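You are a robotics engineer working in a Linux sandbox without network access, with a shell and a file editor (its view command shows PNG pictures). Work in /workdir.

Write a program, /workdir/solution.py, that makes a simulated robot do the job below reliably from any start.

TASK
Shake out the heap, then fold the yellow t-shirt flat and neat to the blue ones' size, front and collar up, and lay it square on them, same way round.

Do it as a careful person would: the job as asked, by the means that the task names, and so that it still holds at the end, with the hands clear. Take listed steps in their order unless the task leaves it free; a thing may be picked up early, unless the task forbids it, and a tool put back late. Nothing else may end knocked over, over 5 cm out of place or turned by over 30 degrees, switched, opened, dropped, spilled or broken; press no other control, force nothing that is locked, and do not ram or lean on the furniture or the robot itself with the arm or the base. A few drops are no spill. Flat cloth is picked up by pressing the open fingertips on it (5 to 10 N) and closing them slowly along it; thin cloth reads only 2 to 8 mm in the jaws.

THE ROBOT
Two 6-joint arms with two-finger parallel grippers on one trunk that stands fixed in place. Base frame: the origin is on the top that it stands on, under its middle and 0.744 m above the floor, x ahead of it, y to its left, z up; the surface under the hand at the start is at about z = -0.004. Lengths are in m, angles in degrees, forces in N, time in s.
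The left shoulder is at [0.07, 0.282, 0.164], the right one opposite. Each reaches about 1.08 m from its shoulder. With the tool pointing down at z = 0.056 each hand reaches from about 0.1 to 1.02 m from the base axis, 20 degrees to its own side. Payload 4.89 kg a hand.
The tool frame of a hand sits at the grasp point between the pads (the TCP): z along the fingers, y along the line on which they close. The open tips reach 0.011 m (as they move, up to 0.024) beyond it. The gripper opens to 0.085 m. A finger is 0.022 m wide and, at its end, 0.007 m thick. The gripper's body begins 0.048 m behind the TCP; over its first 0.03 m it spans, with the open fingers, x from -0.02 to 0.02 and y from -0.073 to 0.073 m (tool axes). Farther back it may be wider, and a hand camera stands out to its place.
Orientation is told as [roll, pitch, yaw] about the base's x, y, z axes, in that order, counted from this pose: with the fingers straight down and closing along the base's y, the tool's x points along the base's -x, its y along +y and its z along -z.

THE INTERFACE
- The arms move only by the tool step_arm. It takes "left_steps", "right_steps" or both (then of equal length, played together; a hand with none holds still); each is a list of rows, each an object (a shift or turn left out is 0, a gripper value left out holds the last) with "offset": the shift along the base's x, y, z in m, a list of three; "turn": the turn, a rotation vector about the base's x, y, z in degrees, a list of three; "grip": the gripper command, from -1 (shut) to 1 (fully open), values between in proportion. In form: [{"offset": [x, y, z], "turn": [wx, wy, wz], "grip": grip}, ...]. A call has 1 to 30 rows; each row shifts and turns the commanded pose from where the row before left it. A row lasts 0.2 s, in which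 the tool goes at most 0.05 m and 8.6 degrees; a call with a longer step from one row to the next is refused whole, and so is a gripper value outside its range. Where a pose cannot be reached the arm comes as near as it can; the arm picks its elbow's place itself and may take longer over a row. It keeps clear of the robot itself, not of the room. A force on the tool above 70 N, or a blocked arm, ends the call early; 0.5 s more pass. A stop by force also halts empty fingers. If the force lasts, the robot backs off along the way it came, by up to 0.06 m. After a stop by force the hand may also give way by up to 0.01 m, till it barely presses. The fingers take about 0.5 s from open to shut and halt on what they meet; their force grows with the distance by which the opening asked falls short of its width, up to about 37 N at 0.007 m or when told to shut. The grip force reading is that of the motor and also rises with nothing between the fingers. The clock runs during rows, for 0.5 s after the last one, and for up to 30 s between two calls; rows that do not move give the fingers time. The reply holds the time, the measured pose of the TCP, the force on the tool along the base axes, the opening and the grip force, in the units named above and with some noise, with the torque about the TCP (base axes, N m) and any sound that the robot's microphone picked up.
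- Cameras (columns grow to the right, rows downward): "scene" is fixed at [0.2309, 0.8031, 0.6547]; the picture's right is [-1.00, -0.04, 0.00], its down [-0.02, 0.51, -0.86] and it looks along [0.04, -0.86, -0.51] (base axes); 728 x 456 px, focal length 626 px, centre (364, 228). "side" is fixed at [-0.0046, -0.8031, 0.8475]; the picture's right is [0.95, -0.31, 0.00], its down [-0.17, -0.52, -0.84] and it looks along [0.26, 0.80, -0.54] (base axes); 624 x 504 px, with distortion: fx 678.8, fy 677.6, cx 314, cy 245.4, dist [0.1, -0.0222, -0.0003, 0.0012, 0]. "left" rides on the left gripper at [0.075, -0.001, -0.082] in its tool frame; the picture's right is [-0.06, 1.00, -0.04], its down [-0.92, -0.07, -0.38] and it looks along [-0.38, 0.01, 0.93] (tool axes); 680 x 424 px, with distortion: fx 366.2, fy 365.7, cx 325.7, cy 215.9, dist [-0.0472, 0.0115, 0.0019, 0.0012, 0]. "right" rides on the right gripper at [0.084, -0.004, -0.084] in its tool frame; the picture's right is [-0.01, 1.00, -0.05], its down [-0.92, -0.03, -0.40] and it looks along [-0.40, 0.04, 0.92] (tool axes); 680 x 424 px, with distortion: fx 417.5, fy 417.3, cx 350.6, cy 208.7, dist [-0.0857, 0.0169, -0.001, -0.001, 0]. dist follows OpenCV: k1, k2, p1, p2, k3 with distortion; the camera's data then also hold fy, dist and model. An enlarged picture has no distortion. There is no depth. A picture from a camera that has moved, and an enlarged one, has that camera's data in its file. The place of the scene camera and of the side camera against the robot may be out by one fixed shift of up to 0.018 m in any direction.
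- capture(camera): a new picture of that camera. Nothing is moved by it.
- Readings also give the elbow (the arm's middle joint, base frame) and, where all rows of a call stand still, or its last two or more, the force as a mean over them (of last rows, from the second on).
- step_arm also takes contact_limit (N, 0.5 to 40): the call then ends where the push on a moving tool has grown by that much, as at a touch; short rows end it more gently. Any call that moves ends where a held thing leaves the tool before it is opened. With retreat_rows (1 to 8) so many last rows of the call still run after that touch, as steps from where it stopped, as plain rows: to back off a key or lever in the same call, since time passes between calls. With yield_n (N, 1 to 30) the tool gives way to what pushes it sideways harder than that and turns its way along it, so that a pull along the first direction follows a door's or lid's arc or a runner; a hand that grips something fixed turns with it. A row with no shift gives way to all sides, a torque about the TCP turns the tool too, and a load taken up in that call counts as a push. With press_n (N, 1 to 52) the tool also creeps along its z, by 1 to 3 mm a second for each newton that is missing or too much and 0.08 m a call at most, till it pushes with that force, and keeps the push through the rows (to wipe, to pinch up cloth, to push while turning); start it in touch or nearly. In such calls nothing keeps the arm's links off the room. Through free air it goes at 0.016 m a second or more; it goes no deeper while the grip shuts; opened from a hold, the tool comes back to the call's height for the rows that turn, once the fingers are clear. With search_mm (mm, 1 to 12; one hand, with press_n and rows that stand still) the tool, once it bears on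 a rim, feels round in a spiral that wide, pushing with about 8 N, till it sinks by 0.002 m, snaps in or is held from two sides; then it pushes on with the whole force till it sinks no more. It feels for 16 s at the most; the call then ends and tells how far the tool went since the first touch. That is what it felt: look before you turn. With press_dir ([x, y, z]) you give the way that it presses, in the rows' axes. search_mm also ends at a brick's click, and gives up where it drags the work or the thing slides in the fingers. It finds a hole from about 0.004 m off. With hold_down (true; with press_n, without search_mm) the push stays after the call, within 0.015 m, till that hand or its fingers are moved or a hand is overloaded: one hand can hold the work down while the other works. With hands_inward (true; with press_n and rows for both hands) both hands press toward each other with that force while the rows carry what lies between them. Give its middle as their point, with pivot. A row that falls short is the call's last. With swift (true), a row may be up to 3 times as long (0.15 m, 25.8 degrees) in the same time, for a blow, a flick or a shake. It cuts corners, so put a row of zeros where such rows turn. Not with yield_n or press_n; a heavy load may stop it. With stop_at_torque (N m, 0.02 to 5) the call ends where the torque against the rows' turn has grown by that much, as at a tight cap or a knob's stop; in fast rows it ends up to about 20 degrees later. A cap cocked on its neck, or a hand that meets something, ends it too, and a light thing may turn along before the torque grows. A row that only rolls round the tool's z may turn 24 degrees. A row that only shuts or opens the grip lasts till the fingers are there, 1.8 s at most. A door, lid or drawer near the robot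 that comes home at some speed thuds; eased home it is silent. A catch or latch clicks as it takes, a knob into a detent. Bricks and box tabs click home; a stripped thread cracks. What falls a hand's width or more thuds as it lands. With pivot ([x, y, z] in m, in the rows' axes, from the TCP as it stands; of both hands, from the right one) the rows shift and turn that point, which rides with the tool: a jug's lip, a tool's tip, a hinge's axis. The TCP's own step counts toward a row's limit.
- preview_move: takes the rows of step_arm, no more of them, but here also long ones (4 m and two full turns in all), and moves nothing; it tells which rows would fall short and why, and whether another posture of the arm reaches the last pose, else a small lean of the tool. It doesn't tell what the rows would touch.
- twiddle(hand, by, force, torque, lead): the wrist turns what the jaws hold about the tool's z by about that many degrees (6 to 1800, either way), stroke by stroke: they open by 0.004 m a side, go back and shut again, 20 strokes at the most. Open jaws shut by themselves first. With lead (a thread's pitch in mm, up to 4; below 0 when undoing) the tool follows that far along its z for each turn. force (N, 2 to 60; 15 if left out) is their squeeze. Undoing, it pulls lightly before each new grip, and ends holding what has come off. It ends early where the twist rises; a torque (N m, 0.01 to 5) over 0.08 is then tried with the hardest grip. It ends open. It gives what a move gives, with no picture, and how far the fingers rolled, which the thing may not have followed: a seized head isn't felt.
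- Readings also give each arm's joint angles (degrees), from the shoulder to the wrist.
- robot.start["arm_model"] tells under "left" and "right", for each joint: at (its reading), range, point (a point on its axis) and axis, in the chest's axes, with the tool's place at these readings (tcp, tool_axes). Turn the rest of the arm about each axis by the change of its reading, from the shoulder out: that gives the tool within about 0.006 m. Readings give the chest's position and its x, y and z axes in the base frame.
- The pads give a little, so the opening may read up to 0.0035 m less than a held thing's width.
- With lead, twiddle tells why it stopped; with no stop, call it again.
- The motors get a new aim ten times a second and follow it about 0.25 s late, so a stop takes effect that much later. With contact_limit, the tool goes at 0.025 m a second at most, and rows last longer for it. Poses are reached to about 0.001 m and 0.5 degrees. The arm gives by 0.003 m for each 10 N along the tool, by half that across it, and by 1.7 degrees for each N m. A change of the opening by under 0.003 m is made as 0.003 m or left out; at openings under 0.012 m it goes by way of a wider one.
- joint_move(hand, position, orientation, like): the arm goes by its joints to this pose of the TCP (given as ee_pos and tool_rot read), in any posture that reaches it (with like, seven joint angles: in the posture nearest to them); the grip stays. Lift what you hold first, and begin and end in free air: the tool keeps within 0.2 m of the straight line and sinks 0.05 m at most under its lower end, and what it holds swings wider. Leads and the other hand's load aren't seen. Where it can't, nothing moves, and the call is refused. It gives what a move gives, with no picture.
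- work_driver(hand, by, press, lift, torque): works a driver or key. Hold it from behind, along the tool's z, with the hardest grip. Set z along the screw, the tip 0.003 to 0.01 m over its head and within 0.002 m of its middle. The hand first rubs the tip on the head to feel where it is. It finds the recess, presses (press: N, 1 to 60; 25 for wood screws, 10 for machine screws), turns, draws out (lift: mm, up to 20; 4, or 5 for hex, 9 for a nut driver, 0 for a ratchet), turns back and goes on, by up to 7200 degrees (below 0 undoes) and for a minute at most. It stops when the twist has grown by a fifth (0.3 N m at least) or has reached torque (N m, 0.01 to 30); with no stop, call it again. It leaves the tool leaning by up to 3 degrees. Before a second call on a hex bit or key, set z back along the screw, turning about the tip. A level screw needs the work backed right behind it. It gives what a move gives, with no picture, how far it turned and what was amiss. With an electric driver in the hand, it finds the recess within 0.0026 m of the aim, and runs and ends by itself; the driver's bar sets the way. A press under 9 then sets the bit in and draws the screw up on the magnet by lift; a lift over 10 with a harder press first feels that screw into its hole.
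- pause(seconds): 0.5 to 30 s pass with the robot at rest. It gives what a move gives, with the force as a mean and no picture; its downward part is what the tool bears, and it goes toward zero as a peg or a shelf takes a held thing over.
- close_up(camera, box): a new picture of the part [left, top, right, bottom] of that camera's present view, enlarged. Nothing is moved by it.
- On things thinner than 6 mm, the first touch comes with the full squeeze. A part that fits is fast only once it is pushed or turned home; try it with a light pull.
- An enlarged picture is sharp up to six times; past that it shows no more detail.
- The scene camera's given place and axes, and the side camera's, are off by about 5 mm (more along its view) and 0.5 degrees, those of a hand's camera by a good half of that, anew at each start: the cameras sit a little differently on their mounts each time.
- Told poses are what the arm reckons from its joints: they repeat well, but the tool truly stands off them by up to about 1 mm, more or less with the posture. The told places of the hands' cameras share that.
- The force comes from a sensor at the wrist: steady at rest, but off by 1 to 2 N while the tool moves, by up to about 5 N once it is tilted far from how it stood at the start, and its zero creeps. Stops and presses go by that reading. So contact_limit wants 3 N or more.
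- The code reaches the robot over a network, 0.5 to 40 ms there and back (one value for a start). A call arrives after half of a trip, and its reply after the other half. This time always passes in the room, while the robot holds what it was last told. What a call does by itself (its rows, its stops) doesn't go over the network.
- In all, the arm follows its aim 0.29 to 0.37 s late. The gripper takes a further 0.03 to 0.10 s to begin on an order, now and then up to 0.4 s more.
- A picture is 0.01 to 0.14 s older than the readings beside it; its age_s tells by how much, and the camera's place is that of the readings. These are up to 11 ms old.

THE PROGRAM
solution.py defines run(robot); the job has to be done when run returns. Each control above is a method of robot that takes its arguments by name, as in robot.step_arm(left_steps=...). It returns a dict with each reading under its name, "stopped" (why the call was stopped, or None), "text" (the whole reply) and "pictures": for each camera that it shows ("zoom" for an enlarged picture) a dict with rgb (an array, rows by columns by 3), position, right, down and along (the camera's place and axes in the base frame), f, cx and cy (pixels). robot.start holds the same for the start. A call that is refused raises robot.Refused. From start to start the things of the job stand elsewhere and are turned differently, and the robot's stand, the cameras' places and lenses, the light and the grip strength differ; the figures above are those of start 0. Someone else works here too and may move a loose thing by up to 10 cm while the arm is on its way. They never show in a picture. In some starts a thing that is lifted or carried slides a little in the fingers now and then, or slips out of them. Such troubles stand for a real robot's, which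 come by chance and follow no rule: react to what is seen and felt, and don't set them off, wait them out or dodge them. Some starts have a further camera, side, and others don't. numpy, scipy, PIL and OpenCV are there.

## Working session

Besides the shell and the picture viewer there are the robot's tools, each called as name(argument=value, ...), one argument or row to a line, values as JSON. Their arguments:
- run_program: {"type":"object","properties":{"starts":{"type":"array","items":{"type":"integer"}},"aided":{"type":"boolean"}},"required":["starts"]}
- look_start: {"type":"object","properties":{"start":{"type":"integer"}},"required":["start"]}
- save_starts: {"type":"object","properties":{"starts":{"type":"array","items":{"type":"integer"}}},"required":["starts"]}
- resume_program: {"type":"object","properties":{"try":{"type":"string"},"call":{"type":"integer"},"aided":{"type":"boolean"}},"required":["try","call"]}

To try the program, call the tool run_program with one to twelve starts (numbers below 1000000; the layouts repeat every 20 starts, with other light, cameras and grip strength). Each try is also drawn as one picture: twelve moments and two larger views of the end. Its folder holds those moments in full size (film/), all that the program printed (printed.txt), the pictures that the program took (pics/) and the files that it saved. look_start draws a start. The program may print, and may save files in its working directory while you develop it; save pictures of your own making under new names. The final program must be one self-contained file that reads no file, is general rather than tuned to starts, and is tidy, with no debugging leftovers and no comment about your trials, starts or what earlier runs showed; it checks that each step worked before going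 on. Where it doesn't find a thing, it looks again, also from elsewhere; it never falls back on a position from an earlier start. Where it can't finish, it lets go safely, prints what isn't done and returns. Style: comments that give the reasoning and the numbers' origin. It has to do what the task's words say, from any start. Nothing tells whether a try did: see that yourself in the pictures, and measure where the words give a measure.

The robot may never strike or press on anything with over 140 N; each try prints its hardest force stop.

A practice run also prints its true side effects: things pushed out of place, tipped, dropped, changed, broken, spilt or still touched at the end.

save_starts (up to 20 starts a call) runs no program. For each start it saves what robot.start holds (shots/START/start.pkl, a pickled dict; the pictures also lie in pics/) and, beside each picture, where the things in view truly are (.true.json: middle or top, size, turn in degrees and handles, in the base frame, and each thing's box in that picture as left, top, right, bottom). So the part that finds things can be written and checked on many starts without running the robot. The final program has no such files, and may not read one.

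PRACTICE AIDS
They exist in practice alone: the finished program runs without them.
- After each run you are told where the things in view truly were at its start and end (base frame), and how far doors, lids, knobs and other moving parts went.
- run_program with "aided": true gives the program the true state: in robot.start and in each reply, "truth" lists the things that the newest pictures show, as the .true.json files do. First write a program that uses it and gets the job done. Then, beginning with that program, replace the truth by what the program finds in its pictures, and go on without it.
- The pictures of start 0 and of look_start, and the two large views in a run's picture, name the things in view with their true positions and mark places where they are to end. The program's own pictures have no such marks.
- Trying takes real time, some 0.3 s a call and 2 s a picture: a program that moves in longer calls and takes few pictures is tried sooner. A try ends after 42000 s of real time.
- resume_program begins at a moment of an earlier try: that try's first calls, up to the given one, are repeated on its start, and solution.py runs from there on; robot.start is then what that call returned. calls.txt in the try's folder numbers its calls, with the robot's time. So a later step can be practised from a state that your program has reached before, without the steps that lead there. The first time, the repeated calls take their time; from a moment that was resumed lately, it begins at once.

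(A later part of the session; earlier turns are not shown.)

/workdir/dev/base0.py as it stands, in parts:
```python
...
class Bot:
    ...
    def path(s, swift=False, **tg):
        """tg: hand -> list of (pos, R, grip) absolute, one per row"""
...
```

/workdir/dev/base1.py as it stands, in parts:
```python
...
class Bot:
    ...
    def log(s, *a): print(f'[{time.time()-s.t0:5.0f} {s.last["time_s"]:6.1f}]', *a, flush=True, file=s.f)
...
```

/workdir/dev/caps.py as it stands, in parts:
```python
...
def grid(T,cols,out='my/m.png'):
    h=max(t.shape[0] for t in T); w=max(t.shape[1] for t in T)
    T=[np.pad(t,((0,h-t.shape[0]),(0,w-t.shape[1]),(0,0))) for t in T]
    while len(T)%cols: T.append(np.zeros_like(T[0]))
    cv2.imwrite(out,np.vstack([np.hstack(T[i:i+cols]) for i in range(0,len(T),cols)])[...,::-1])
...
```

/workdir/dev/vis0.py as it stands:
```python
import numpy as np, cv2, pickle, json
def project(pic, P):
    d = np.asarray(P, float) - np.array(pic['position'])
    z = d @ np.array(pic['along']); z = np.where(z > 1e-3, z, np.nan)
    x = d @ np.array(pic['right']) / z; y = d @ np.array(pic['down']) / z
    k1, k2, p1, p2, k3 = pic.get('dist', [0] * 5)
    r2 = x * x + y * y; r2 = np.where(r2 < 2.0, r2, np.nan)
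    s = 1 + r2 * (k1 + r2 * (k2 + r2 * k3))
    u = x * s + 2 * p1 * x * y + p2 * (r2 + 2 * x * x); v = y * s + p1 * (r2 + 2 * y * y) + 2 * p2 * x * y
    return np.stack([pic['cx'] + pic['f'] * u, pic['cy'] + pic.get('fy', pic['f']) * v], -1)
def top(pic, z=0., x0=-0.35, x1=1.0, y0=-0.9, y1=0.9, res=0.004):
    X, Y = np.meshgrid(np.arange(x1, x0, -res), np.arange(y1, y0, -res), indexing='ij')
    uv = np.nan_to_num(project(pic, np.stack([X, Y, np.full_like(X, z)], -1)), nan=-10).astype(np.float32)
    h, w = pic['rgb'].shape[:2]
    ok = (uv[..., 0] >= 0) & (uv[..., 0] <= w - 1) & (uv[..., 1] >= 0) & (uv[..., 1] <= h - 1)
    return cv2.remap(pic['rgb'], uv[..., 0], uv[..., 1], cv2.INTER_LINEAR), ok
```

View /workdir/my/m.png

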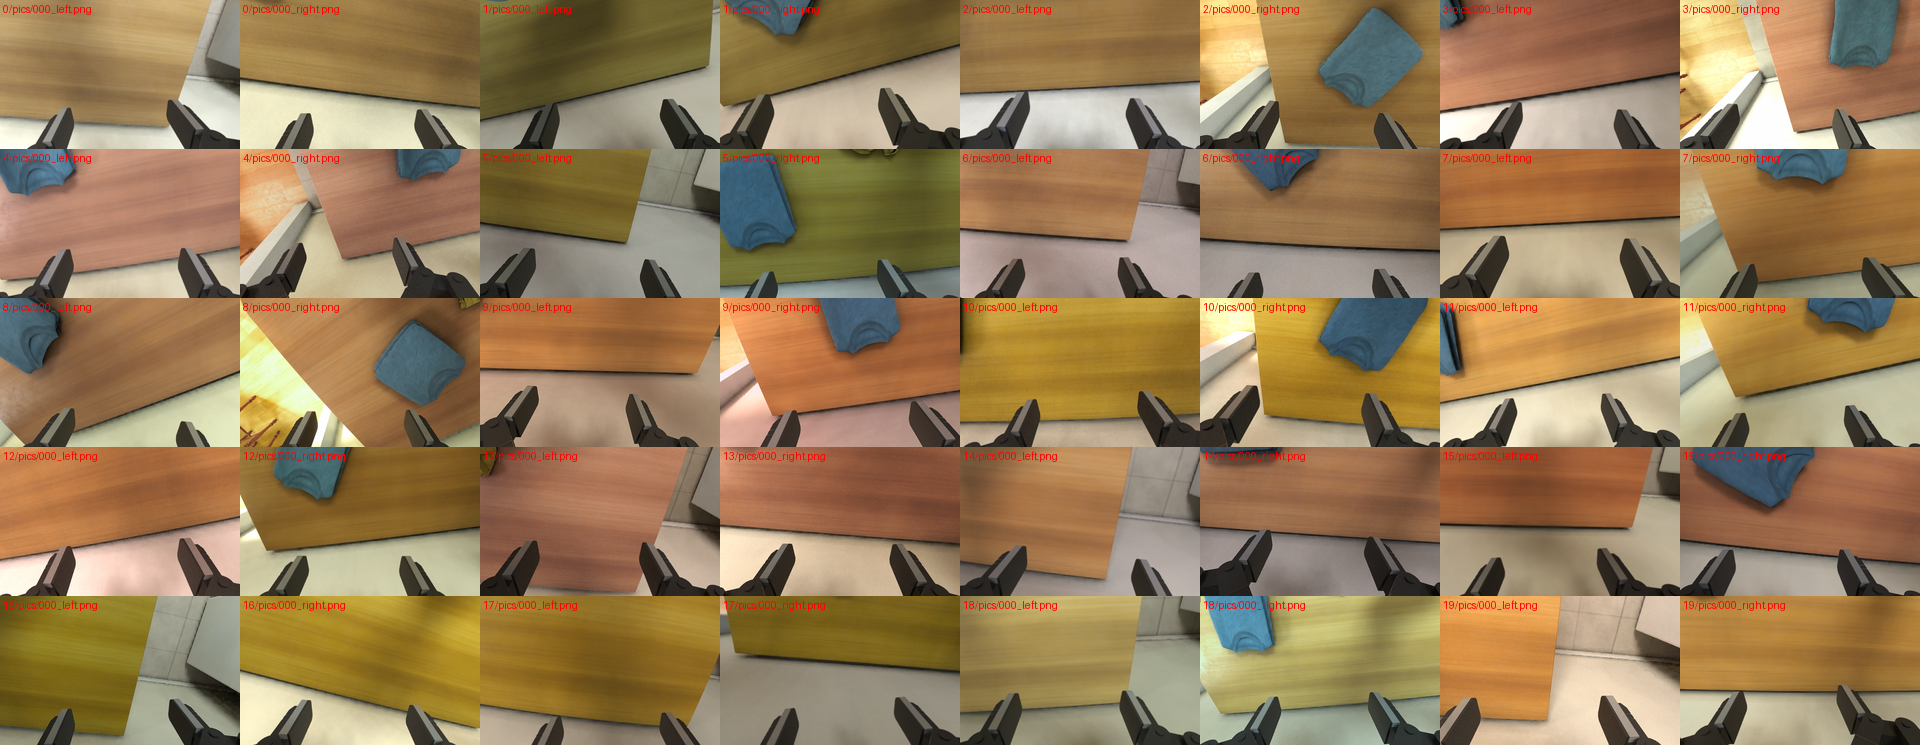

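```bash
cd /workdir && mkdir -p src && cat > src/00_head.py <<'EOF'
"""Shake out the yellow t-shirt, fold it to the size of the blue ones and lay it on them."""
import itertools
import math

import cv2
import numpy as np
from scipy import ndimage, optimize
from scipy.spatial.transform import Rotation

HANDS = ("left", "right")
OTHER = {"left": "right", "right": "left"}
UP = np.array([0.0, 0.0, 1.0])


class Failed(Exception):
    """A step did not work; the caller looks again and decides how to go on."""


EOF
cat > src/10_geom.py <<'EOF'
# ---------------------------------------------------------------------------- geometry
# A pose is [x, y, z, yaw, lean_x, lean_y]: the tool points down, is turned by yaw about the
# vertical, and then its wrist leans toward the level vector (lean_x, lean_y), in degrees.
# Poses blend linearly, and the yaw is never wrapped, so the wrist stays inside its range.

def unit(v):
    v = np.asarray(v, float)
    return v / np.maximum(np.linalg.norm(v, axis=-1, keepdims=True), 1e-9)


def perp(v):
    """The level vector v, turned a quarter to the left."""
    return np.stack([-v[..., 1], v[..., 0]], -1)


def heading(v):
    return math.degrees(math.atan2(v[1], v[0]))


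def direction(degrees):
    a = np.radians(degrees)
    return np.stack([np.cos(a), np.sin(a)], -1)


def wrap(degrees, period=360.0):
    return (degrees + period / 2) % period - period / 2


def pose(xy, z, yaw=0.0, lean=(0.0, 0.0)):
    return np.array([xy[0], xy[1], z, yaw, lean[0], lean[1]], float)


def tool_axes(poses):
    """The tool's x, y and z axes as the columns of a matrix, for each pose."""
    p = np.atleast_2d(poses)
    zero = np.zeros(len(p))
    lean = Rotation.from_rotvec(np.stack([-p[:, 5], p[:, 4], zero], 1), degrees=True)
    yaw = Rotation.from_rotvec(np.stack([zero, zero, p[:, 3]], 1), degrees=True)
    axes = (lean * yaw).as_matrix() * [-1.0, 1.0, -1.0]
    return axes if np.ndim(poses) > 1 else axes[0]


EOF
cat > src/20_arm.py <<'EOF'
# ---------------------------------------------------------------------------- the robot's body
# Link lengths are those of robot.start["arm_model"]; the two arms mirror each other.
SIDE = {"left": 1.0, "right": -1.0}
BASE = {"left": np.array([0.06, 0.42, 0.164]), "right": np.array([0.06, -0.42, 0.164])}
UPPER_ARM, FOREARM, WRIST, HAND_LENGTH = 0.425, 0.392, 0.1, 0.242
INSET_UPPER, INSET_FORE, INSET_WRIST = 0.138, 0.007, 0.134  # links' offsets toward the middle
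FULL_OPEN = 0.085

# Each arm is a chain of balls: base, shoulder, upper arm, elbow, forearm, wrist, hand, the
# fingers' links, the camera and the cable box. The radii are the housings' half widths.
BALL_RADII = np.array([0.075, 0.066] + [0.066] * 2 + [0.055] * 5 + [0.062] * 3 + [0.044] * 5
                      + [0.046] * 6 + [0.043] * 3 + [0.026] * 2 + [0.026, 0.024])
ROOT, MOVING, FRONT = slice(0, 7), slice(4, None), slice(17, None)
# The camera mast between the arms: foot, bracket, and a pole that leans back by 13 degrees.
MAST = np.array([[0, 0, 0.03], [0.05, 0, 0.1], [-0.01, 0, 0.1], [-0.07, 0, 0.1]]
                + [[-0.23 * (z - 0.1), 0, z] for z in np.arange(0.16, 0.9, 0.06)])
MAST_RADII = np.array([0.055] + [0.036] * 3 + [0.028] * (len(MAST) - 4))


def tip_reach(opening):
    """How far the fingertips stand beyond the TCP: 11 mm open and 24 mm shut, along the arc
    of the fingers' 57 mm links."""
    return math.sqrt(0.0571 ** 2 - (opening / 2 - 0.0054) ** 2) - 0.0324


def arm_balls(hand, poses):
    """Inverse kinematics, elbow up. Gives the balls' centres for each pose, and the slack to the
    arm's reach and joint ranges in m (2 mm count for a degree); below 0 it can't be reached."""
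    poses = np.atleast_2d(poses)
    axes, tcp = tool_axes(poses), poses[:, :3]
    tool_x, tool_y, tool_z = axes[..., 0], axes[..., 1], axes[..., 2]
    base, side = BASE[hand], SIDE[hand]
    wrist3 = tcp - HAND_LENGTH * tool_z
    away = wrist3[:, :2] - base[:2]
    radius = np.maximum(np.linalg.norm(away, axis=1), INSET_WRIST)
    swing = np.arctan2(away[:, 1], away[:, 0]) + side * np.arcsin(INSET_WRIST / radius)
    ahead = np.stack([np.cos(swing), np.sin(swing), 0 * swing], 1)
    left = np.cross(UP, ahead)
    inward = -side * left
    wrist_axis = unit(np.cross(tool_z, left))
    wrist2 = wrist3 - WRIST * wrist_axis
    out, up = ((wrist2 - base) * ahead).sum(1), wrist2[:, 2] - base[2]
    span = np.hypot(out, up)
    cosine = (UPPER_ARM ** 2 + span ** 2 - FOREARM ** 2) / (2 * UPPER_ARM * span)
    lift = np.arctan2(out, up) - np.arccos(np.clip(cosine, -1, 1))
    elbow = base + UPPER_ARM * (np.sin(lift)[:, None] * ahead + np.cos(lift)[:, None] * UP)
    wrist1 = wrist2 - INSET_WRIST * inward
    roll = np.degrees(np.arctan2((tool_y * wrist_axis).sum(1) * -1, (tool_x * wrist_axis).sum(1) * -1))
    plain_roll = poses[:, 3] - np.degrees(swing)
    roll = plain_roll + wrap(roll - plain_roll)
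    slack = np.min([0.795 - span, span - 0.15, radius - 0.17, (166 - np.abs(roll)) * 0.002,
                    (0.9 - np.abs((tool_z * left).sum(1))) * 0.2], axis=0)
    balls = [base - 0.11 * UP + 0 * tcp, base + 0 * tcp, base + 0.08 * inward, base + 0.145 * inward]
    balls += [base + (elbow - base) * t + INSET_UPPER * inward for t in np.arange(1, 6) / 6]
    balls += [elbow + d * inward for d in (0.145, 0.08, 0.02)]
    balls += [elbow + (wrist1 - elbow) * t + INSET_FORE * inward for t in np.arange(1, 6) / 6]
    balls += [wrist1 + d * inward for d in (-0.01, 0.06)]
    balls += [wrist2 + d * wrist_axis for d in (-0.015, 0.04)]
    balls += [wrist3 + d * tool_z for d in (-0.015, 0.035, 0.08, 0.12, 0.16)]
    balls += [tcp - 0.05 * tool_z + d * tool_y for d in (-0.04, 0.04)]
    balls += [tcp - 0.098 * tool_z + 0.086 * tool_x, tcp - 0.11 * tool_z - 0.045 * tool_x]
    return np.stack(balls, 1), slack


def ball_gap(a, a_radii, b, b_radii):
    """The smallest gap between two sets of balls, for each pose."""
    square = (a * a).sum(-1)[..., :, None] + (b * b).sum(-1)[..., None, :] - 2 * a @ np.swapaxes(b, -1, -2)
    return (np.sqrt(np.maximum(square, 0)) - a_radii[:, None] - b_radii).min((-1, -2))


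EOF
cat > src/30_camera.py <<'EOF'
# ---------------------------------------------------------------------------- pictures
# Pictures are redrawn as maps of a level plane: rows run along x and columns along y.
CELL = 0.002
MAP_ORIGIN = np.array([-0.3, -0.95])
MAP_XY = np.stack(np.meshgrid(np.arange(650), np.arange(950), indexing="ij"), -1) * CELL + MAP_ORIGIN
MAP_XY = MAP_XY.astype(np.float32)


def to_cells(xy):
    """Base-frame points as (column, row) of a map, the order that OpenCV draws in."""
    return ((np.asarray(xy) - MAP_ORIGIN) / CELL)[..., ::-1]


def from_cells(cells):
    return np.asarray(cells, float)[..., ::-1] * CELL + MAP_ORIGIN


def sample(image, xy):
    cells = to_cells(xy)
    return ndimage.map_coordinates(image, [np.atleast_1d(cells[..., 1]), np.atleast_1d(cells[..., 0])],
                                   order=1, mode="nearest", output=float)


def blur(image, cells):
    return cv2.GaussianBlur(np.asarray(image, np.float32), (0, 0), cells)


def grow(mask, cells):
    """The mask widened by so many cells, or narrowed if they are below 0."""
    disc = cv2.getStructuringElement(cv2.MORPH_ELLIPSE, (2 * abs(cells) + 1,) * 2)
    return (cv2.dilate if cells > 0 else cv2.erode)(mask.astype(np.uint8), disc) > 0


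def polygon_mask(xy):
    mask = np.zeros(MAP_XY.shape[:2], np.uint8)
    return cv2.fillPoly(mask, [np.round(to_cells(xy)).astype(np.int32)], 1) > 0


def largest_part(mask):
    count, labels, stats, _ = cv2.connectedComponentsWithStats(mask.astype(np.uint8))
    return labels == 1 + np.argmax(stats[1:, cv2.CC_STAT_AREA]) if count > 1 else mask


def outline(mask):
    contours, _ = cv2.findContours(mask.astype(np.uint8), cv2.RETR_EXTERNAL, cv2.CHAIN_APPROX_NONE)
    return from_cells(max(contours, key=cv2.contourArea)[:, 0])


def depth_inside(mask):
    """The distance to the mask's rim in m: above 0 inside it and below 0 outside."""
    inner, outer = (cv2.distanceTransform(m.astype(np.uint8), cv2.DIST_L2, 5) for m in (mask, ~mask))
    return (inner - outer) * CELL


def project(picture, points):
    """Pixels of base-frame points, by OpenCV's lens model; far off the picture if out of sight."""
    d = np.asarray(points, np.float32) - np.float32(picture["position"])
    depth = np.maximum(d @ np.float32(picture["along"]), 1e-4)
    x, y = d @ np.float32(picture["right"]) / depth, d @ np.float32(picture["down"]) / depth
    k1, k2, p1, p2, k3 = (float(k) for k in picture.get("dist", [0] * 5))
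    r2 = np.minimum(x * x + y * y, 2.0)
    scale = 1 + r2 * (k1 + r2 * (k2 + r2 * k3)) + 2 * np.clip(p1 * y + p2 * x, -0.1, 0.1)
    return np.stack([picture["cx"] + picture["f"] * (x * scale + p2 * r2),
                     picture["cy"] + picture.get("fy", picture["f"]) * (y * scale + p1 * r2)], -1)


def hidden_by_robot(picture, hand, poses):
    """The pixels of a hand camera's picture that the open fingers, the arms or the mast cover."""
    hidden = np.zeros(picture["rgb"].shape[:2], np.uint8)
    axes = tool_axes(poses[hand])
    for side in (-1, 1):
        # Tool-frame corners of a pad and of the link behind it, with 1 to 2 mm to spare.
        pad = [[x, side * y, z] for x in (-0.0125, 0.0125) for y, z in
               ((0.041, 0.0125), (0.051, 0.0125), (0.06, -0.008), (0.062, -0.03), (0.041, -0.03))]
        link = [[x, side * y, z] for x in (-0.02, 0.02) for y in (0.04, 0.075) for z in (-0.022, -0.06)]
        for part in (pad, link):
            pixels = project(picture, poses[hand][:3] + np.array(part) @ axes.T)
            cv2.fillConvexPoly(hidden, cv2.convexHull(np.clip(pixels, -3000, 3000).astype(np.int32)), 1)
    ball_sets = [(MAST, MAST_RADII), (arm_balls(OTHER[hand], poses[OTHER[hand]])[0][0], BALL_RADII),
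                 (arm_balls(hand, poses[hand])[0][0][:12], BALL_RADII[:12])]
    rim = unit(np.array([d for d in itertools.product((-1, 0, 1), repeat=3) if any(d)]))
    for centres, radii in ball_sets:
        for centre, radius in zip(centres, radii):
            if (centre - picture["position"]) @ picture["along"] > 1.5 * radius:
                pixels = project(picture, centre + 1.25 * radius * rim)
                cv2.fillConvexPoly(hidden, cv2.convexHull(np.clip(pixels, -3000, 3000).astype(np.int32)), 1)
    return hidden > 0


class View:
    """A hand camera's picture, redrawn on the level plane at a given height."""

    def __init__(self, picture, hand, poses, height):
        self.picture, self.hand, self.poses = picture, hand, poses
        self.eye = np.array(picture["position"], float)
        points = np.dstack([MAP_XY, np.full(MAP_XY.shape[:2], height, np.float32)])
        pixels = project(picture, points).astype(np.float32)
        free = (~hidden_by_robot(picture, hand, poses)).astype(np.uint8)
        self.seen = grow(cv2.remap(free, pixels, None, cv2.INTER_NEAREST) > 0, -2)
        self.rgb = cv2.remap(picture["rgb"], pixels, None, cv2.INTER_LINEAR, borderMode=cv2.BORDER_REPLICATE)

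    def colours(self):
        """Brightness, redness and warmth. They are logarithms, so shade and exposure hardly
        change the last two; the added 10 keeps the grain in dark pixels small."""
        red, green, blue = np.moveaxis(np.log(self.rgb.astype(np.float32) + 10), -1, 0)
        return np.dstack([(red + green) / 2, red - green, (red + green) / 2 - blue])


EOF
cat > src/40_table.py <<'EOF'
# ---------------------------------------------------------------------------- the table

def find_table_edge(views, headings):
    """The straight line where the warm wood ends against the pale wall or floor, with its outward
    normal at one of these headings: (normal, distance from the origin, length seen)."""
    points, slopes = [], []
    for view in views:
        slope = -np.dstack(np.gradient(blur(view.colours()[..., 2], 2.0)))
        size = np.linalg.norm(slope, axis=-1)
        steep = (size > 0.015) & grow(view.seen, -4)  # grain and shadows stay under this
        steep &= np.linalg.norm(MAP_XY - view.eye[:2], axis=-1) < 1.5 * view.eye[2]
        points.append(MAP_XY[steep])
        slopes.append(slope[steep] / np.maximum(size[steep], 0.05)[:, None])
    points, slopes = np.concatenate(points), np.concatenate(slopes)
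    best = (None, 0.0, 0.0)
    for normal in direction(np.asarray(headings, float)):
        facing = unit(slopes) @ normal > 0.95
        votes, steps = np.histogram(points[facing] @ normal, 650, (-0.1, 1.2), weights=slopes[facing] @ normal)
        votes = ndimage.gaussian_filter1d(votes, 1.5) * CELL
        if votes.max() > best[2]:
            best = (normal, steps[votes.argmax()] + 0.001, votes.max())
    return best


EOF
cat > dev/lib.py <<'EOF'
import glob, pickle, json, sys, time, os
for _f in sorted(glob.glob('/workdir/src/*.py')):
    exec(compile(open(_f).read(), _f, 'exec'))
sys.path.insert(0,'/workdir/dev')
from caps import grid
np.set_printoptions(precision=3, suppress=True, linewidth=200)
def pose_from(p, rpy):
    R = Rotation.from_euler('xyz', rpy, degrees=True); z = R.apply(UP)
    lean = unit(z[:2]) * math.degrees(math.acos(min(1, z[2])))
    rest = Rotation.from_rotvec([-lean[1], lean[0], 0], degrees=True).inv() * R
    return pose(p, p[2], rest.as_rotvec(degrees=True)[2], lean)
def poses_of(r): return {h: pose_from(r[h+'_ee_pos'], r[h+'_tool_rot']) for h in HANDS}
EOF
cat > dev/t3.py <<'EOF'
from lib import *
T=[]
for i in range(20):
    d=pickle.load(open(f'shots/{i}/start.pkl','rb')); P=poses_of(d)
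    t=time.time()
    vs=[View(d['pictures'][h],h,P,-0.003) for h in HANDS]
    n,dist,L=find_table_edge(vs,np.arange(-50,50,0.5))
    b,s=arm_balls('left',P['left'])
    print(i,round(heading(n),1),round(dist,3),round(L,2),[ (round(heading(a),1),round(float(b),3)) for a,b,c in (find_table_edge([v],np.arange(-50,50,0.5)) for v in vs)], 'hands',[round(float(dist-P[h][:2]@n),2) for h in HANDS], b[0,11]-d['left_elbow'],s,round(time.time()-t,2))
    if i<4:
        for v in vs:
            im=v.picture['rgb'].copy(); m=hidden_by_robot(v.picture,v.hand,P); im[m&~grow(m,-1)]=(255,0,0); T.append(cv2.resize(im,None,fx=.7,fy=.7))
grid(T,4)
EOF
python3 dev/t3.py
```

```text
0 -10.0 0.709 1.05 [(-10.0, 0.707), (-11.0, 0.709)] hands [0.31, 0.15] [ 0.001 -0.012  0.   ] [0.18] 0.3
1 14.0 0.621 1.18 [(14.0, 0.619), (14.0, 0.623)] hands [0.21, 0.15] [ 0.009 -0.009 -0.   ] [0.084] 0.28
2 7.5 0.741 0.98 [(8.0, 0.741), (8.0, 0.737)] hands [0.18, 0.36] [-0.004 -0.012  0.   ] [0.177] 0.31
3 14.5 0.669 0.8 [(15.0, 0.669), (15.0, 0.663)] hands [0.12, 0.35] [-0.005 -0.011 -0.   ] [0.171] 0.33
4 11.0 0.629 0.48 [(11.0, 0.629), (39.0, -0.063)] hands [0.26, 0.34] [-0.008 -0.01   0.   ] [0.18] 0.28
5 -2.5 0.739 0.94 [(-2.5, 0.741), (-2.5, 0.739)] hands [0.17, 0.27] [ 0.006 -0.011  0.   ] [0.18] 0.29
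6 -5.5 0.703 1.22 [(-5.5, 0.703), (-5.5, 0.703)] hands [0.11, 0.15] [ 0.003 -0.012 -0.   ] [0.18] 0.28
7 4.0 0.729 1.09 [(4.5, 0.729), (4.5, 0.725)] hands [0.17, 0.23] [-0.005 -0.012 -0.   ] [0.144] 0.29
8 32.0 0.563 0.44 [(32.0, 0.563), (-31.0, 0.445)] hands [0.17, 0.49] [-0.007 -0.011  0.   ] [0.18] 0.33
9 4.5 0.703 1.2 [(5.0, 0.707), (4.5, 0.701)] hands [0.16, 0.25] [-0.003 -0.013 -0.   ] [0.18] 0.31
10 -2.0 0.725 0.69 [(-2.5, 0.727), (-2.0, 0.727)] hands [0.25, 0.32] [-0.008 -0.01  -0.   ] [0.17] 0.31
11 9.0 0.737 1.35 [(9.0, 0.737), (9.0, 0.737)] hands [0.15, 0.1] [-0.003 -0.013  0.   ] [0.18] 0.31
12 8.0 0.707 1.28 [(7.5, 0.705), (7.5, 0.709)] hands [0.18, 0.18] [-0.    -0.013  0.   ] [0.18] 0.29
13 -4.5 0.739 0.6 [(-5.0, 0.731), (-5.5, 0.741)] hands [0.4, 0.18] [ 0.007 -0.011 -0.   ] [0.15] 0.27
14 0.0 0.663 0.85 [(0.0, 0.667), (0.0, 0.663)] hands [0.26, 0.19] [ 0.009 -0.009 -0.   ] [0.18] 0.25
15 -8.0 0.715 0.96 [(-7.0, 0.723), (-7.0, 0.711)] hands [0.11, 0.17] [-0.    -0.013  0.   ] [0.166] 0.27
16 -12.5 0.663 0.97 [(-13.5, 0.655), (-12.5, 0.663)] hands [0.36, 0.2] [ 0.009 -0.01   0.   ] [0.18] 0.37
17 -10.0 0.721 1.3 [(-10.0, 0.719), (-10.5, 0.725)] hands [0.23, 0.07] [-0.002 -0.013 -0.   ] [0.18] 0.32
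18 3.0 0.711 0.77 [(3.0, 0.711), (2.5, 0.711)] hands [0.27, 0.33] [ 0.008 -0.01  -0.   ] [0.18] 0.26
19 -5.0 0.651 0.73 [(-5.5, 0.647), (-4.5, 0.651)] hands [0.28, 0.18] [ 0.01  -0.009  0.   ] [0.18] 0.25
```

View /workdir/my/m.png

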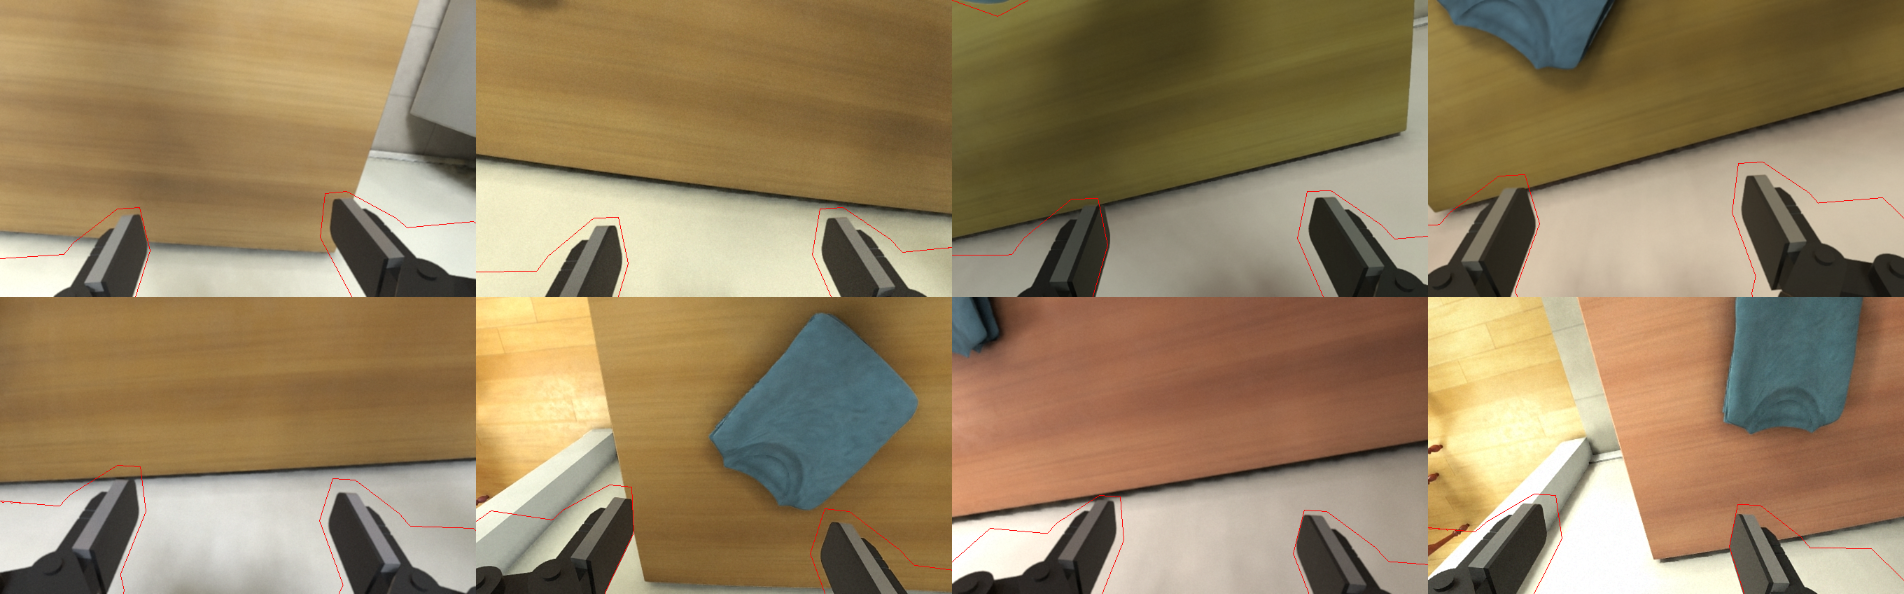

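```bash
cd /workdir && python3 - <<'EOF'
import re
s=open('src/30_camera.py').read()
s=s.replace("link = [[x, side * y, z] for x in (-0.02, 0.02) for y in (0.04, 0.075) for z in (-0.022, -0.06)]",
"link = [[x, side * y, z] for x in (-0.018, 0.018) for y, z in\n                ((0.041, -0.024), (0.06, -0.022), (0.075, -0.035), (0.075, -0.06), (0.04, -0.06))]")
open('src/30_camera.py','w').write(s)
EOF
cat > src/45_room.py <<'EOF'
class Room:
    """What is known of the surroundings, and how far the arms stay from them."""

    def __init__(self, wall_normal, wall_distance):
        self.wall_normal, self.wall_distance = wall_normal, wall_distance
        self.table_z = 0.0
        self.edges = []  # the table's other edges, as (outward normal, distance)
        self.pile = None

    def arm_clearance(self, hand, poses):
        """The balls of one arm, and its least gap to the room, the mast, itself or its limits."""
        balls, slack = arm_balls(hand, poses)
        moving, radii = balls[:, MOVING], BALL_RADII[MOVING]
        # A framed board hangs on the wall from about 0.35 m up and stands out by 2 cm.
        wall = self.wall_distance - moving[..., :2] @ self.wall_normal - 0.02 * (moving[..., 2] > 0.3)
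        gaps = [slack, (wall - radii).min(1) - 0.005,
                (moving[..., 2] - radii).min(1) - self.table_z,
                ball_gap(moving, radii, MAST, MAST_RADII) - 0.01,
                ball_gap(balls[:, FRONT], BALL_RADII[FRONT], balls[:, ROOT], BALL_RADII[ROOT]) - 0.005]
        return balls, np.min(gaps, axis=0)

    def clearance(self, paths):
        """The least gap at each moment of both hands' paths; a path of one pose holds still."""
        (left, left_gap), (right, right_gap) = (self.arm_clearance(h, paths[h]) for h in HANDS)
        between = ball_gap(left, BALL_RADII, right, BALL_RADII) - 0.015
        return np.minimum(np.minimum(left_gap, right_gap), between)


EOF
cat > src/50_motion.py <<'EOF'
# ---------------------------------------------------------------------------- moving
# Both hands' poses go together as a "stance", an array of 2 by 6, left first.
PLAIN_ROW = (0.048, 8.3)  # m and degrees a row, just inside step_arm's limits
TRAVEL_ROW = (0.1, 20.0)  # in swift calls
GIVE = 0.00033  # m that the arm yields for each N along the tool


def grip_for(opening):
    return float(np.clip(2 * opening / FULL_OPEN - 1, -1, 1))


def blend(stances, row=PLAIN_ROW):
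    """The stances after each row on the straight ways from one given stance to the next."""
    out = []
    for a, b in zip(stances[:-1], stances[1:]):
        change = np.asarray(b) - a
        rows = max(np.linalg.norm(change[..., :3], axis=-1).max() / row[0],
                   np.linalg.norm(change[..., 3:], axis=-1).max() * 1.15 / row[1])
        count = max(1, math.ceil(rows - 1e-6))
        out += [a + change * k / count for k in range(1, count + 1)]
    return np.array(out)


def by_hand(stances):
    return {hand: np.asarray(stances)[..., i, :] for i, hand in enumerate(HANDS)}


class Arms:
    """Drives both arms and keeps track of the stance that they were told to take."""

    def __init__(self, robot):
        self.robot, self.reading = robot, robot.start
        self.stance = np.zeros((2, 6))
        self.stance = self.measured()
        self.cameras = {}  # each camera's place and the middle of its free view, in the tool frame
        for hand, now in by_hand(self.stance).items():
            picture, axes = robot.start["pictures"][hand], tool_axes(now)
            # The fingers cover the picture's lower corners, so aim a little above its middle.
            middle = unit(np.array(picture["along"]) - 0.1 * np.array(picture["down"]))
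            self.cameras[hand] = (picture["position"] - now[:3]) @ axes, middle @ axes

    def measured(self):
        stance = []
        for hand, told in by_hand(self.stance).items():
            turned = Rotation.from_euler("xyz", self.reading[hand + "_tool_rot"], degrees=True)
            wrist = turned.apply(UP)
            lean = unit(wrist[:2]) * math.degrees(math.acos(min(1.0, wrist[2])))
            upright = Rotation.from_rotvec([lean[1], -lean[0], 0], degrees=True) * turned
            yaw = told[3] + wrap(upright.as_rotvec(degrees=True)[2] - told[3])
            stance.append([*self.reading[hand + "_ee_pos"], yaw, *lean])
        return np.array(stance)

    def force(self, hand):
        return np.array(self.reading[hand + "_ft_force"], float)

    def opening(self, hand):
        return self.reading[hand + "_opening"]

    def rows(self, stances):
        rows = {}
        for hand, path in by_hand([self.stance, *stances]).items():
            axes = tool_axes(path)
            turns = Rotation.from_matrix(axes[1:] @ axes[:-1].transpose(0, 2, 1)).as_rotvec(degrees=True)
            rows[hand + "_steps"] = [{"offset": offset.tolist(), "turn": turn.tolist()}
                                     for offset, turn in zip(np.diff(path[:, :3], axis=0), turns)]
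        return rows

    def play(self, stances, openings=None, hands=HANDS, **options):
        """One row for each stance. Raises Failed if the arms were stopped or fell short."""
        for first in range(0, len(stances), 30):
            part = stances[first:first + 30]
            rows = self.rows(part)
            for hand, opening in (openings or {}).items():
                rows[hand + "_steps"][0]["grip"] = grip_for(opening)
            self.reading = self.robot.step_arm(**{h + "_steps": rows[h + "_steps"] for h in hands}, **options)
            self.stance = np.array(part[-1])
            short = "out of reach" in self.reading["text"]
            if self.reading["stopped"] or short:
                self.stance = self.measured()
                if short or "contact_limit" not in options:
                    raise Failed(self.reading["stopped"] or "a pose was out of reach")
                return

    def view(self, hand, height):
        picture = self.robot.capture(camera=hand)["pictures"][hand]
        return View(picture, hand, by_hand(self.measured()), height)

    def look_pose(self, hand, eye, target, yaw):
        """The pose that puts the hand's camera at eye, with target in the middle of its free view."""
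        place, middle = self.cameras[hand]
        wanted = unit(np.append(target, 0.0) - eye)
        result = pose((0, 0), 0, yaw)
        for _ in range(6):
            miss = np.degrees(np.cross(tool_axes(result) @ middle, wanted))
            result[4:] += [miss[1], -miss[0]]
        result[:3] = eye - tool_axes(result) @ place
        return result


def find_route(room, start, goal, floor):
    """Stances that lead from start to goal clear of everything. A hand that changes its place
    crosses over with its TCP at the height floor or above."""
    def raised(stance):
        stance = np.array(stance)
        stance[travels, 2] = np.maximum(stance[travels, 2], floor)
        return stance

    def detours():
        yield []
        yield [np.array([first[0], last[1]])]
        yield [np.array([last[0], first[1]])]
        random = np.random.default_rng(0)
        for spread in np.linspace(0.3, 1.5, 150):
            vias = [first + (last - first) * share[:, None] for share in np.sort(random.random((2, 2)), axis=0)]
            shift = random.normal(size=(2, 6)) * [0.08, 0.08, 0.08, 15, 5, 5] * spread
            yield [raised(via + shift * travels[:, None]) for via in vias]

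    travels = np.abs(goal - start)[:, [0, 1, 3]].max(1) > 0.005
    first, last = raised(start), raised(goal)
    needed = min(0.008, room.clearance(by_hand([start, goal])).min() - 0.003)
    for vias in detours():
        route = [start, first, *vias, last, goal]
        route = [b for a, b in zip([start + 1, *route], route) if np.abs(b - a).max() > 1e-6]
        if len(route) == 1 or room.clearance(by_hand(blend(route, (0.03, 10.0)))).min() >= needed:
            return route
    raise Failed("the arms have no free way to their next place")


EOF
cat > dev/proxy.py <<'EOF'

import os, pickle, time
def start_no(): return int(os.getcwd().split('start')[-1].split('_')[0])
class Proxy:
    def __init__(s, r):
        s.r = r; s.start = r.start; s.Refused = r.Refused; s.t0 = time.time(); s.n = 0; s.f = open('log.txt', 'w'); s.last = r.start; s.tag = ''
        s.truth = {}; s.note(r.start)
        pickle.dump(r.start, open('start.pkl', 'wb'))
    def note(s, r):
        tr = r.get('truth') or []
        for t in tr:
            if 'yellow' in t['name']: s.truth['shirt'] = t
        bl = sorted([t for t in tr if 'blue' in t['name']], key=lambda t: -t['top_z'])
        if bl: s.truth['pile'] = bl[0]
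    def log(s, *a): print(f'[{time.time()-s.t0:5.0f} {s.last["time_s"]:6.1f} #{s.n}]', *a, flush=True, file=s.f)
    def step_arm(s, **kw):
        r = s.last = s.r.step_arm(**kw); s.n += 1
        n = len(kw.get('left_steps') or kw.get('right_steps'))
        extra = [l for l in r['text'].split('\n') if not l.startswith(('time_s', 'left_', 'right_', 'chest', 'left joints', 'right joints'))]
        s.log(f'  {n}r', *[f'{k}={v}' for k, v in kw.items() if 'steps' not in k], *[f"{h[0]}:{r[h+'_ee_pos']} F{r[h+'_ft_force']} o{r[h+'_opening']*1000:.1f}".replace(', ', ',') for h in HANDS], *extra)
        return r
    def preview_move(s, **kw):
        s.n += 1; return s.r.preview_move(**kw)
    def pause(s, **kw):
        s.n += 1; s.last = s.r.pause(**kw); return s.last
    def capture(s, camera):
        r = s.r.capture(camera=camera); s.n += 1; s.note(r)
        with open(f'cap_{s.n:03d}_{camera}_{s.tag}.pkl', 'wb') as f: pickle.dump({'pic': r['pictures'][camera], 'truth': r.get('truth'), 'last': {k: v for k, v in s.last.items() if k != 'pictures'}}, f)
        t = s.truth.get('shirt')
        s.log('  cap', camera, s.tag, *([t['own_corners'], t['neck'], t['lies_open'], t['top_z']] if t and r.get('truth') else []))
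        return r
    def snap(s, tag, *cams):
        old, s.tag = s.tag, tag
        for c in cams or ('scene', 'side'):
            if c in s.start['pictures'] or c in HANDS or not s.start['pictures']: s.capture(c)
        s.tag = old
EOF
cat > dev/e4.py <<'EOF'
def run(robot):
    robot = Proxy(robot); arms = Arms(robot)
    vs = [View(robot.start['pictures'][h], h, by_hand(arms.stance), 0.0) for h in HANDS]
    n, d, _ = find_table_edge(vs, np.arange(-50, 50, 0.5)); room = Room(n, d)
    def travel(goal, floor=0.2):
        route = find_route(room, arms.stance, goal, floor); robot.log('route', len(route))
        arms.play(blend(np.repeat(route, 2, 0)[1:-1], TRAVEL_ROW), swift=True)
    def look(targets):
        opts = []
        for h, t in zip(HANDS, targets):
            t = np.array(t); c = []
            for z in (0.7, 0.62, 0.54):
                for dx, dy in itertools.product((-0.2, -0.1, 0, 0.1, 0.2), repeat=2):
                    eye = np.array([t[0] + dx, t[1] + dy, z])
                    c.append((math.hypot(dx, dy) + 0.7 - z, arms.look_pose(h, eye, t, heading(n))))
            c.sort(key=lambda a: a[0]); P = np.array([a[1] for a in c])
            opts.append(P[room.arm_clearance(h, P)[1] > 0.015][0])
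        travel(np.array(opts)); robot.snap('survey', 'left', 'right')
    def onwall(y, back): return [(d - back - n[1] * y) / n[0], y]
    look([onwall(0.3, 0.27), onwall(-0.3, 0.3)])
    look([[0.12, 0.2], [0.15, -0.2]])
    look([onwall(0.45, 0.27), onwall(0.0, 0.3)])
    rng = np.random.default_rng(start_no()); out = []
    for home in ([[0.35, 0.2, 0.15, 0, 0, 0], [0.38, -0.1, 0.15, 0, 0, 0]], [[0.33, 0.2, 0.4, 0, 0, 0], [0.38, -0.1, 0.4, 0, 0, 0]]):
        travel(np.array(home, float))
        k = 0; t0 = time.time()
        while k < 60 and time.time() - t0 < 60:
            g = arms.stance + rng.normal(size=(2, 6)) * [0.15, 0.2, 0.12, 70, 15, 15]
            if k % 2: i = rng.integers(2); g[i] = arms.stance[i]
            if g[:, 2].min() < 0.02: continue
            path = blend([arms.stance, g], (0.02, 8))
            c = Room(n, 9).clearance(by_hand(path))
            if len(path) > 30 or not -0.05 < c.min() < 0.03: continue
            r = robot.preview_move(**arms.rows(path)); k += 1
            out.append((arms.stance.copy(), path, {a: b for a, b in r.items() if a != 'pictures'}))
    pickle.dump(out, open('prev.pkl', 'wb')); robot.log('done', len(out))
EOF
cat src/*.py dev/proxy.py dev/e4.py > solution.py
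```

```text
(no output)
```

run_program(
  starts=[1,2,3,4,7,8,9,10,11,12,14,16],
  aided=true,
)

```text
start 1: the program ran to its end; ended at 11 s after 131 calls; force stops 0; side effects: none; picture: runs/006_start1/film.png
truly, at the start (base frame, m): yellow t-shirt middle [0.038, 0.154, 0.025], its own corners (two of the hem, then the upper outer ends) [[0.013, 0.132, 0.003], [0.039, 0.135, -0.004], [0.125, 0.096, -0.005], [-0.024, 0.237, -0.004]], the middle of its top edge [0.073, 0.186, -0.004], 22% lying open; folded blue t-shirt middle [0.368, -0.078, 0.024]; folded blue t-shirt middle [0.366, -0.07, 0.004]
truly, at the end (base frame, m): yellow t-shirt middle [0.038, 0.154, 0.025], its own corners (two of the hem, then the upper outer ends) [[0.013, 0.132, 0.003], [0.039, 0.135, -0.004], [0.125, 0.096, -0.005], [-0.024, 0.237, -0.004]], the middle of its top edge [0.073, 0.186, -0.004], 22% lying open; folded blue t-shirt middle [0.368, -0.078, 0.024]; folded blue t-shirt middle [0.366, -0.07, 0.004]

start 2: the program ran to its end; ended at 15 s after 131 calls; force stops 0; side effects: none; picture: runs/006_start2/film.png
truly, at the start (base frame, m): yellow t-shirt middle [0.254, -0.08, 0.028], its own corners (two of the hem, then the upper outer ends) [[0.224, -0.097, 0.006], [0.251, -0.099, -0.001], [0.326, -0.156, -0.001], [0.21, 0.014, -0.001]], the middle of its top edge [0.294, -0.056, 0.0], 21% lying open; folded blue t-shirt middle [0.467, -0.372, 0.028]; folded blue t-shirt middle [0.465, -0.364, 0.008]
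truly, at the end (base frame, m): yellow t-shirt middle [0.254, -0.08, 0.028], its own corners (two of the hem, then the upper outer ends) [[0.224, -0.097, 0.006], [0.251, -0.099, -0.001], [0.326, -0.156, -0.001], [0.21, 0.014, -0.001]], the middle of its top edge [0.294, -0.056, 0.0], 21% lying open

start 3: the program ran to its end; ended at 18 s after 131 calls; force stops 0; side effects: none; picture: runs/006_start3/film.png
truly, at the start (base frame, m): yellow t-shirt middle [0.151, -0.04, 0.024], its own corners (two of the hem, then the upper outer ends) [[0.118, -0.049, 0.002], [0.143, -0.058, -0.005], [0.201, -0.131, -0.005], [0.133, 0.062, -0.004]], the middle of its top edge [0.196, -0.027, -0.004], 21% lying open; folded blue t-shirt middle [0.411, -0.348, 0.024]; folded blue t-shirt middle [0.404, -0.343, 0.004]
truly, at the end (base frame, m): yellow t-shirt middle [0.151, -0.04, 0.024], its own corners (two of the hem, then the upper outer ends) [[0.118, -0.049, 0.002], [0.143, -0.058, -0.005], [0.201, -0.131, -0.005], [0.133, 0.062, -0.004]], the middle of its top edge [0.196, -0.027, -0.004], 21% lying open

start 4: the program ran to its end; ended at 14 s after 131 calls; force stops 0; side effects: none; picture: runs/006_start4/film.png
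truly, at the start (base frame, m): yellow t-shirt middle [0.178, -0.03, 0.023], its own corners (two of the hem, then the upper outer ends) [[0.146, -0.041, 0.001], [0.172, -0.048, -0.006], [0.236, -0.117, -0.007], [0.152, 0.07, -0.006]], the middle of its top edge [0.222, -0.013, -0.006], 21% lying open; folded blue t-shirt middle [0.289, -0.276, 0.022]; folded blue t-shirt middle [0.282, -0.272, 0.002]
truly, at the end (base frame, m): yellow t-shirt middle [0.178, -0.03, 0.023], its own corners (two of the hem, then the upper outer ends) [[0.146, -0.041, 0.001], [0.172, -0.048, -0.006], [0.236, -0.117, -0.007], [0.152, 0.07, -0.006]], the middle of its top edge [0.222, -0.013, -0.006], 21% lying open; folded blue t-shirt middle [0.289, -0.276, 0.022]; folded blue t-shirt middle [0.282, -0.272, 0.002]

start 7: the program ran to its end; ended at 16 s after 131 calls; force stops 0; side effects: none; picture: runs/006_start7/film.png
truly, at the start (base frame, m): yellow t-shirt middle [0.163, -0.066, 0.026], its own corners (two of the hem, then the upper outer ends) [[0.131, -0.074, 0.004], [0.156, -0.083, -0.003], [0.213, -0.157, -0.004], [0.147, 0.036, -0.003]], the middle of its top edge [0.209, -0.053, -0.003], 21% lying open; folded blue t-shirt middle [0.372, -0.418, 0.025]; folded blue t-shirt middle [0.366, -0.411, 0.005]
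truly, at the end (base frame, m): yellow t-shirt middle [0.163, -0.066, 0.026], its own corners (two of the hem, then the upper outer ends) [[0.131, -0.074, 0.004], [0.156, -0.083, -0.003], [0.213, -0.157, -0.004], [0.147, 0.036, -0.003]], the middle of its top edge [0.209, -0.053, -0.003], 21% lying open

start 8: the program crashed; ended at 7 s after 9 calls; force stops 0; side effects: none; picture: runs/006_start8/film.png
truly, at the start (base frame, m): yellow t-shirt middle [0.153, -0.19, 0.023], its own corners (two of the hem, then the upper outer ends) [[0.136, -0.219, 0.0], [0.16, -0.208, -0.007], [0.254, -0.219, -0.007], [0.069, -0.131, -0.006]], the middle of its top edge [0.176, -0.149, -0.006], 22% lying open; folded blue t-shirt middle [0.44, -0.317, 0.022]; folded blue t-shirt middle [0.431, -0.319, 0.002]
truly, at the end (base frame, m): yellow t-shirt middle [0.153, -0.19, 0.023], its own corners (two of the hem, then the upper outer ends) [[0.136, -0.219, 0.0], [0.16, -0.208, -0.007], [0.254, -0.219, -0.007], [0.069, -0.131, -0.006]], the middle of its top edge [0.176, -0.149, -0.006], 22% lying open
Traceback (most recent call last):
  File "solution.py", line 480, in run
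    travel(np.array(home, float))
    ~~~~~~^^^^^^^^^^^^^^^^^^^^^^^
  File "solution.py", line 461, in travel
    route = find_route(room, arms.stance, goal, floor); robot.log('route', len(route))
  File "solution.py", line 417, in find_route
    raise Failed("the arms have no free way to their next place")
<run_path>.Failed: the arms have no free way to their next place

start 9: the program ran to its end; ended at 12 s after 131 calls; force stops 0; side effects: none; picture: runs/006_start9/film.png
truly, at the start (base frame, m): yellow t-shirt middle [0.232, 0.018, 0.025], its own corners (two of the hem, then the upper outer ends) [[0.198, 0.013, 0.002], [0.223, 0.002, -0.004], [0.274, -0.077, -0.005], [0.222, 0.122, -0.004]], the middle of its top edge [0.278, 0.028, -0.004], 21% lying open; folded blue t-shirt middle [0.405, -0.255, 0.024]; folded blue t-shirt middle [0.398, -0.251, 0.004]
truly, at the end (base frame, m): yellow t-shirt middle [0.232, 0.018, 0.025], its own corners (two of the hem, then the upper outer ends) [[0.198, 0.013, 0.002], [0.223, 0.002, -0.004], [0.274, -0.077, -0.005], [0.222, 0.122, -0.004]], the middle of its top edge [0.278, 0.028, -0.004], 21% lying open; folded blue t-shirt middle [0.405, -0.255, 0.024]; folded blue t-shirt middle [0.398, -0.251, 0.004]

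start 10: the program ran to its end; ended at 14 s after 131 calls; force stops 0; side effects: none; picture: runs/006_start10/film.png
truly, at the start (base frame, m): yellow t-shirt middle [0.19, -0.127, 0.03], its own corners (two of the hem, then the upper outer ends) [[0.163, -0.149, 0.008], [0.19, -0.147, 0.001], [0.273, -0.189, 0.001], [0.131, -0.042, 0.001]], the middle of its top edge [0.225, -0.097, 0.001], 22% lying open; folded blue t-shirt middle [0.365, -0.433, 0.03]; folded blue t-shirt middle [0.361, -0.425, 0.01]
truly, at the end (base frame, m): yellow t-shirt middle [0.19, -0.127, 0.03], its own corners (two of the hem, then the upper outer ends) [[0.163, -0.149, 0.008], [0.19, -0.147, 0.001], [0.273, -0.189, 0.001], [0.131, -0.042, 0.001]], the middle of its top edge [0.225, -0.097, 0.001], 22% lying open

start 11: the program ran to its end; ended at 12 s after 131 calls; force stops 0; side effects: none; picture: runs/006_start11/film.png
truly, at the start (base frame, m): yellow t-shirt middle [0.17, 0.018, 0.025], its own corners (two of the hem, then the upper outer ends) [[0.143, -0.002, 0.003], [0.169, -0.001, -0.004], [0.251, -0.048, -0.004], [0.116, 0.106, -0.004]], the middle of its top edge [0.207, 0.047, -0.004], 21% lying open; folded blue t-shirt middle [0.544, -0.222, 0.025]; folded blue t-shirt middle [0.539, -0.215, 0.005]
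truly, at the end (base frame, m): yellow t-shirt middle [0.17, 0.018, 0.025], its own corners (two of the hem, then the upper outer ends) [[0.143, -0.002, 0.003], [0.169, -0.001, -0.004], [0.251, -0.048, -0.004], [0.116, 0.106, -0.004]], the middle of its top edge [0.207, 0.047, -0.004], 21% lying open; folded blue t-shirt middle [0.544, -0.222, 0.025]; folded blue t-shirt middle [0.539, -0.215, 0.005]

start 12: the program ran to its end; ended at 14 s after 131 calls; force stops 0; side effects: none; picture: runs/006_start12/film.png
truly, at the start (base frame, m): yellow t-shirt middle [0.223, -0.007, 0.026], its own corners (two of the hem, then the upper outer ends) [[0.191, -0.019, 0.004], [0.217, -0.026, -0.003], [0.283, -0.092, -0.003], [0.194, 0.092, -0.002]], the middle of its top edge [0.266, 0.011, -0.002], 21% lying open; folded blue t-shirt middle [0.441, -0.254, 0.026]; folded blue t-shirt middle [0.437, -0.246, 0.006]
truly, at the end (base frame, m): yellow t-shirt middle [0.223, -0.007, 0.026], its own corners (two of the hem, then the upper outer ends) [[0.191, -0.019, 0.004], [0.217, -0.026, -0.003], [0.283, -0.092, -0.003], [0.194, 0.092, -0.002]], the middle of its top edge [0.266, 0.011, -0.002], 21% lying open; folded blue t-shirt middle [0.441, -0.254, 0.026]; folded blue t-shirt middle [0.437, -0.246, 0.006]

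start 14: the program ran to its end; ended at 12 s after 131 calls; force stops 0; side effects: none; picture: runs/006_start14/film.png
truly, at the start (base frame, m): yellow t-shirt middle [0.197, 0.119, 0.024], its own corners (two of the hem, then the upper outer ends) [[0.165, 0.107, 0.002], [0.191, 0.101, -0.005], [0.256, 0.034, -0.006], [0.168, 0.219, -0.005]], the middle of its top edge [0.24, 0.137, -0.005], 22% lying open; folded blue t-shirt middle [0.326, -0.214, 0.023]; folded blue t-shirt middle [0.332, -0.207, 0.003]
truly, at the end (base frame, m): yellow t-shirt middle [0.197, 0.119, 0.024], its own corners (two of the hem, then the upper outer ends) [[0.165, 0.107, 0.002], [0.191, 0.101, -0.005], [0.256, 0.034, -0.006], [0.168, 0.219, -0.005]], the middle of its top edge [0.24, 0.137, -0.005], 22% lying open; folded blue t-shirt middle [0.326, -0.214, 0.023]; folded blue t-shirt middle [0.332, -0.207, 0.003]

start 16: the program ran to its end; ended at 16 s after 131 calls; force stops 0; side effects: none; picture: runs/006_start16/film.png
truly, at the start (base frame, m): yellow t-shirt middle [0.156, 0.129, 0.025], its own corners (two of the hem, then the upper outer ends) [[0.123, 0.134, 0.003], [0.142, 0.116, -0.004], [0.164, 0.025, -0.004], [0.182, 0.229, -0.003]], the middle of its top edge [0.202, 0.122, -0.003], 22% lying open
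truly, at the end (base frame, m): yellow t-shirt middle [0.156, 0.129, 0.025], its own corners (two of the hem, then the upper outer ends) [[0.123, 0.134, 0.003], [0.142, 0.116, -0.004], [0.164, 0.025, -0.004], [0.182, 0.229, -0.003]], the middle of its top edge [0.202, 0.122, -0.003], 22% lying open; folded blue t-shirt middle [0.203, -0.209, 0.025]; folded blue t-shirt middle [0.21, -0.204, 0.005]
```

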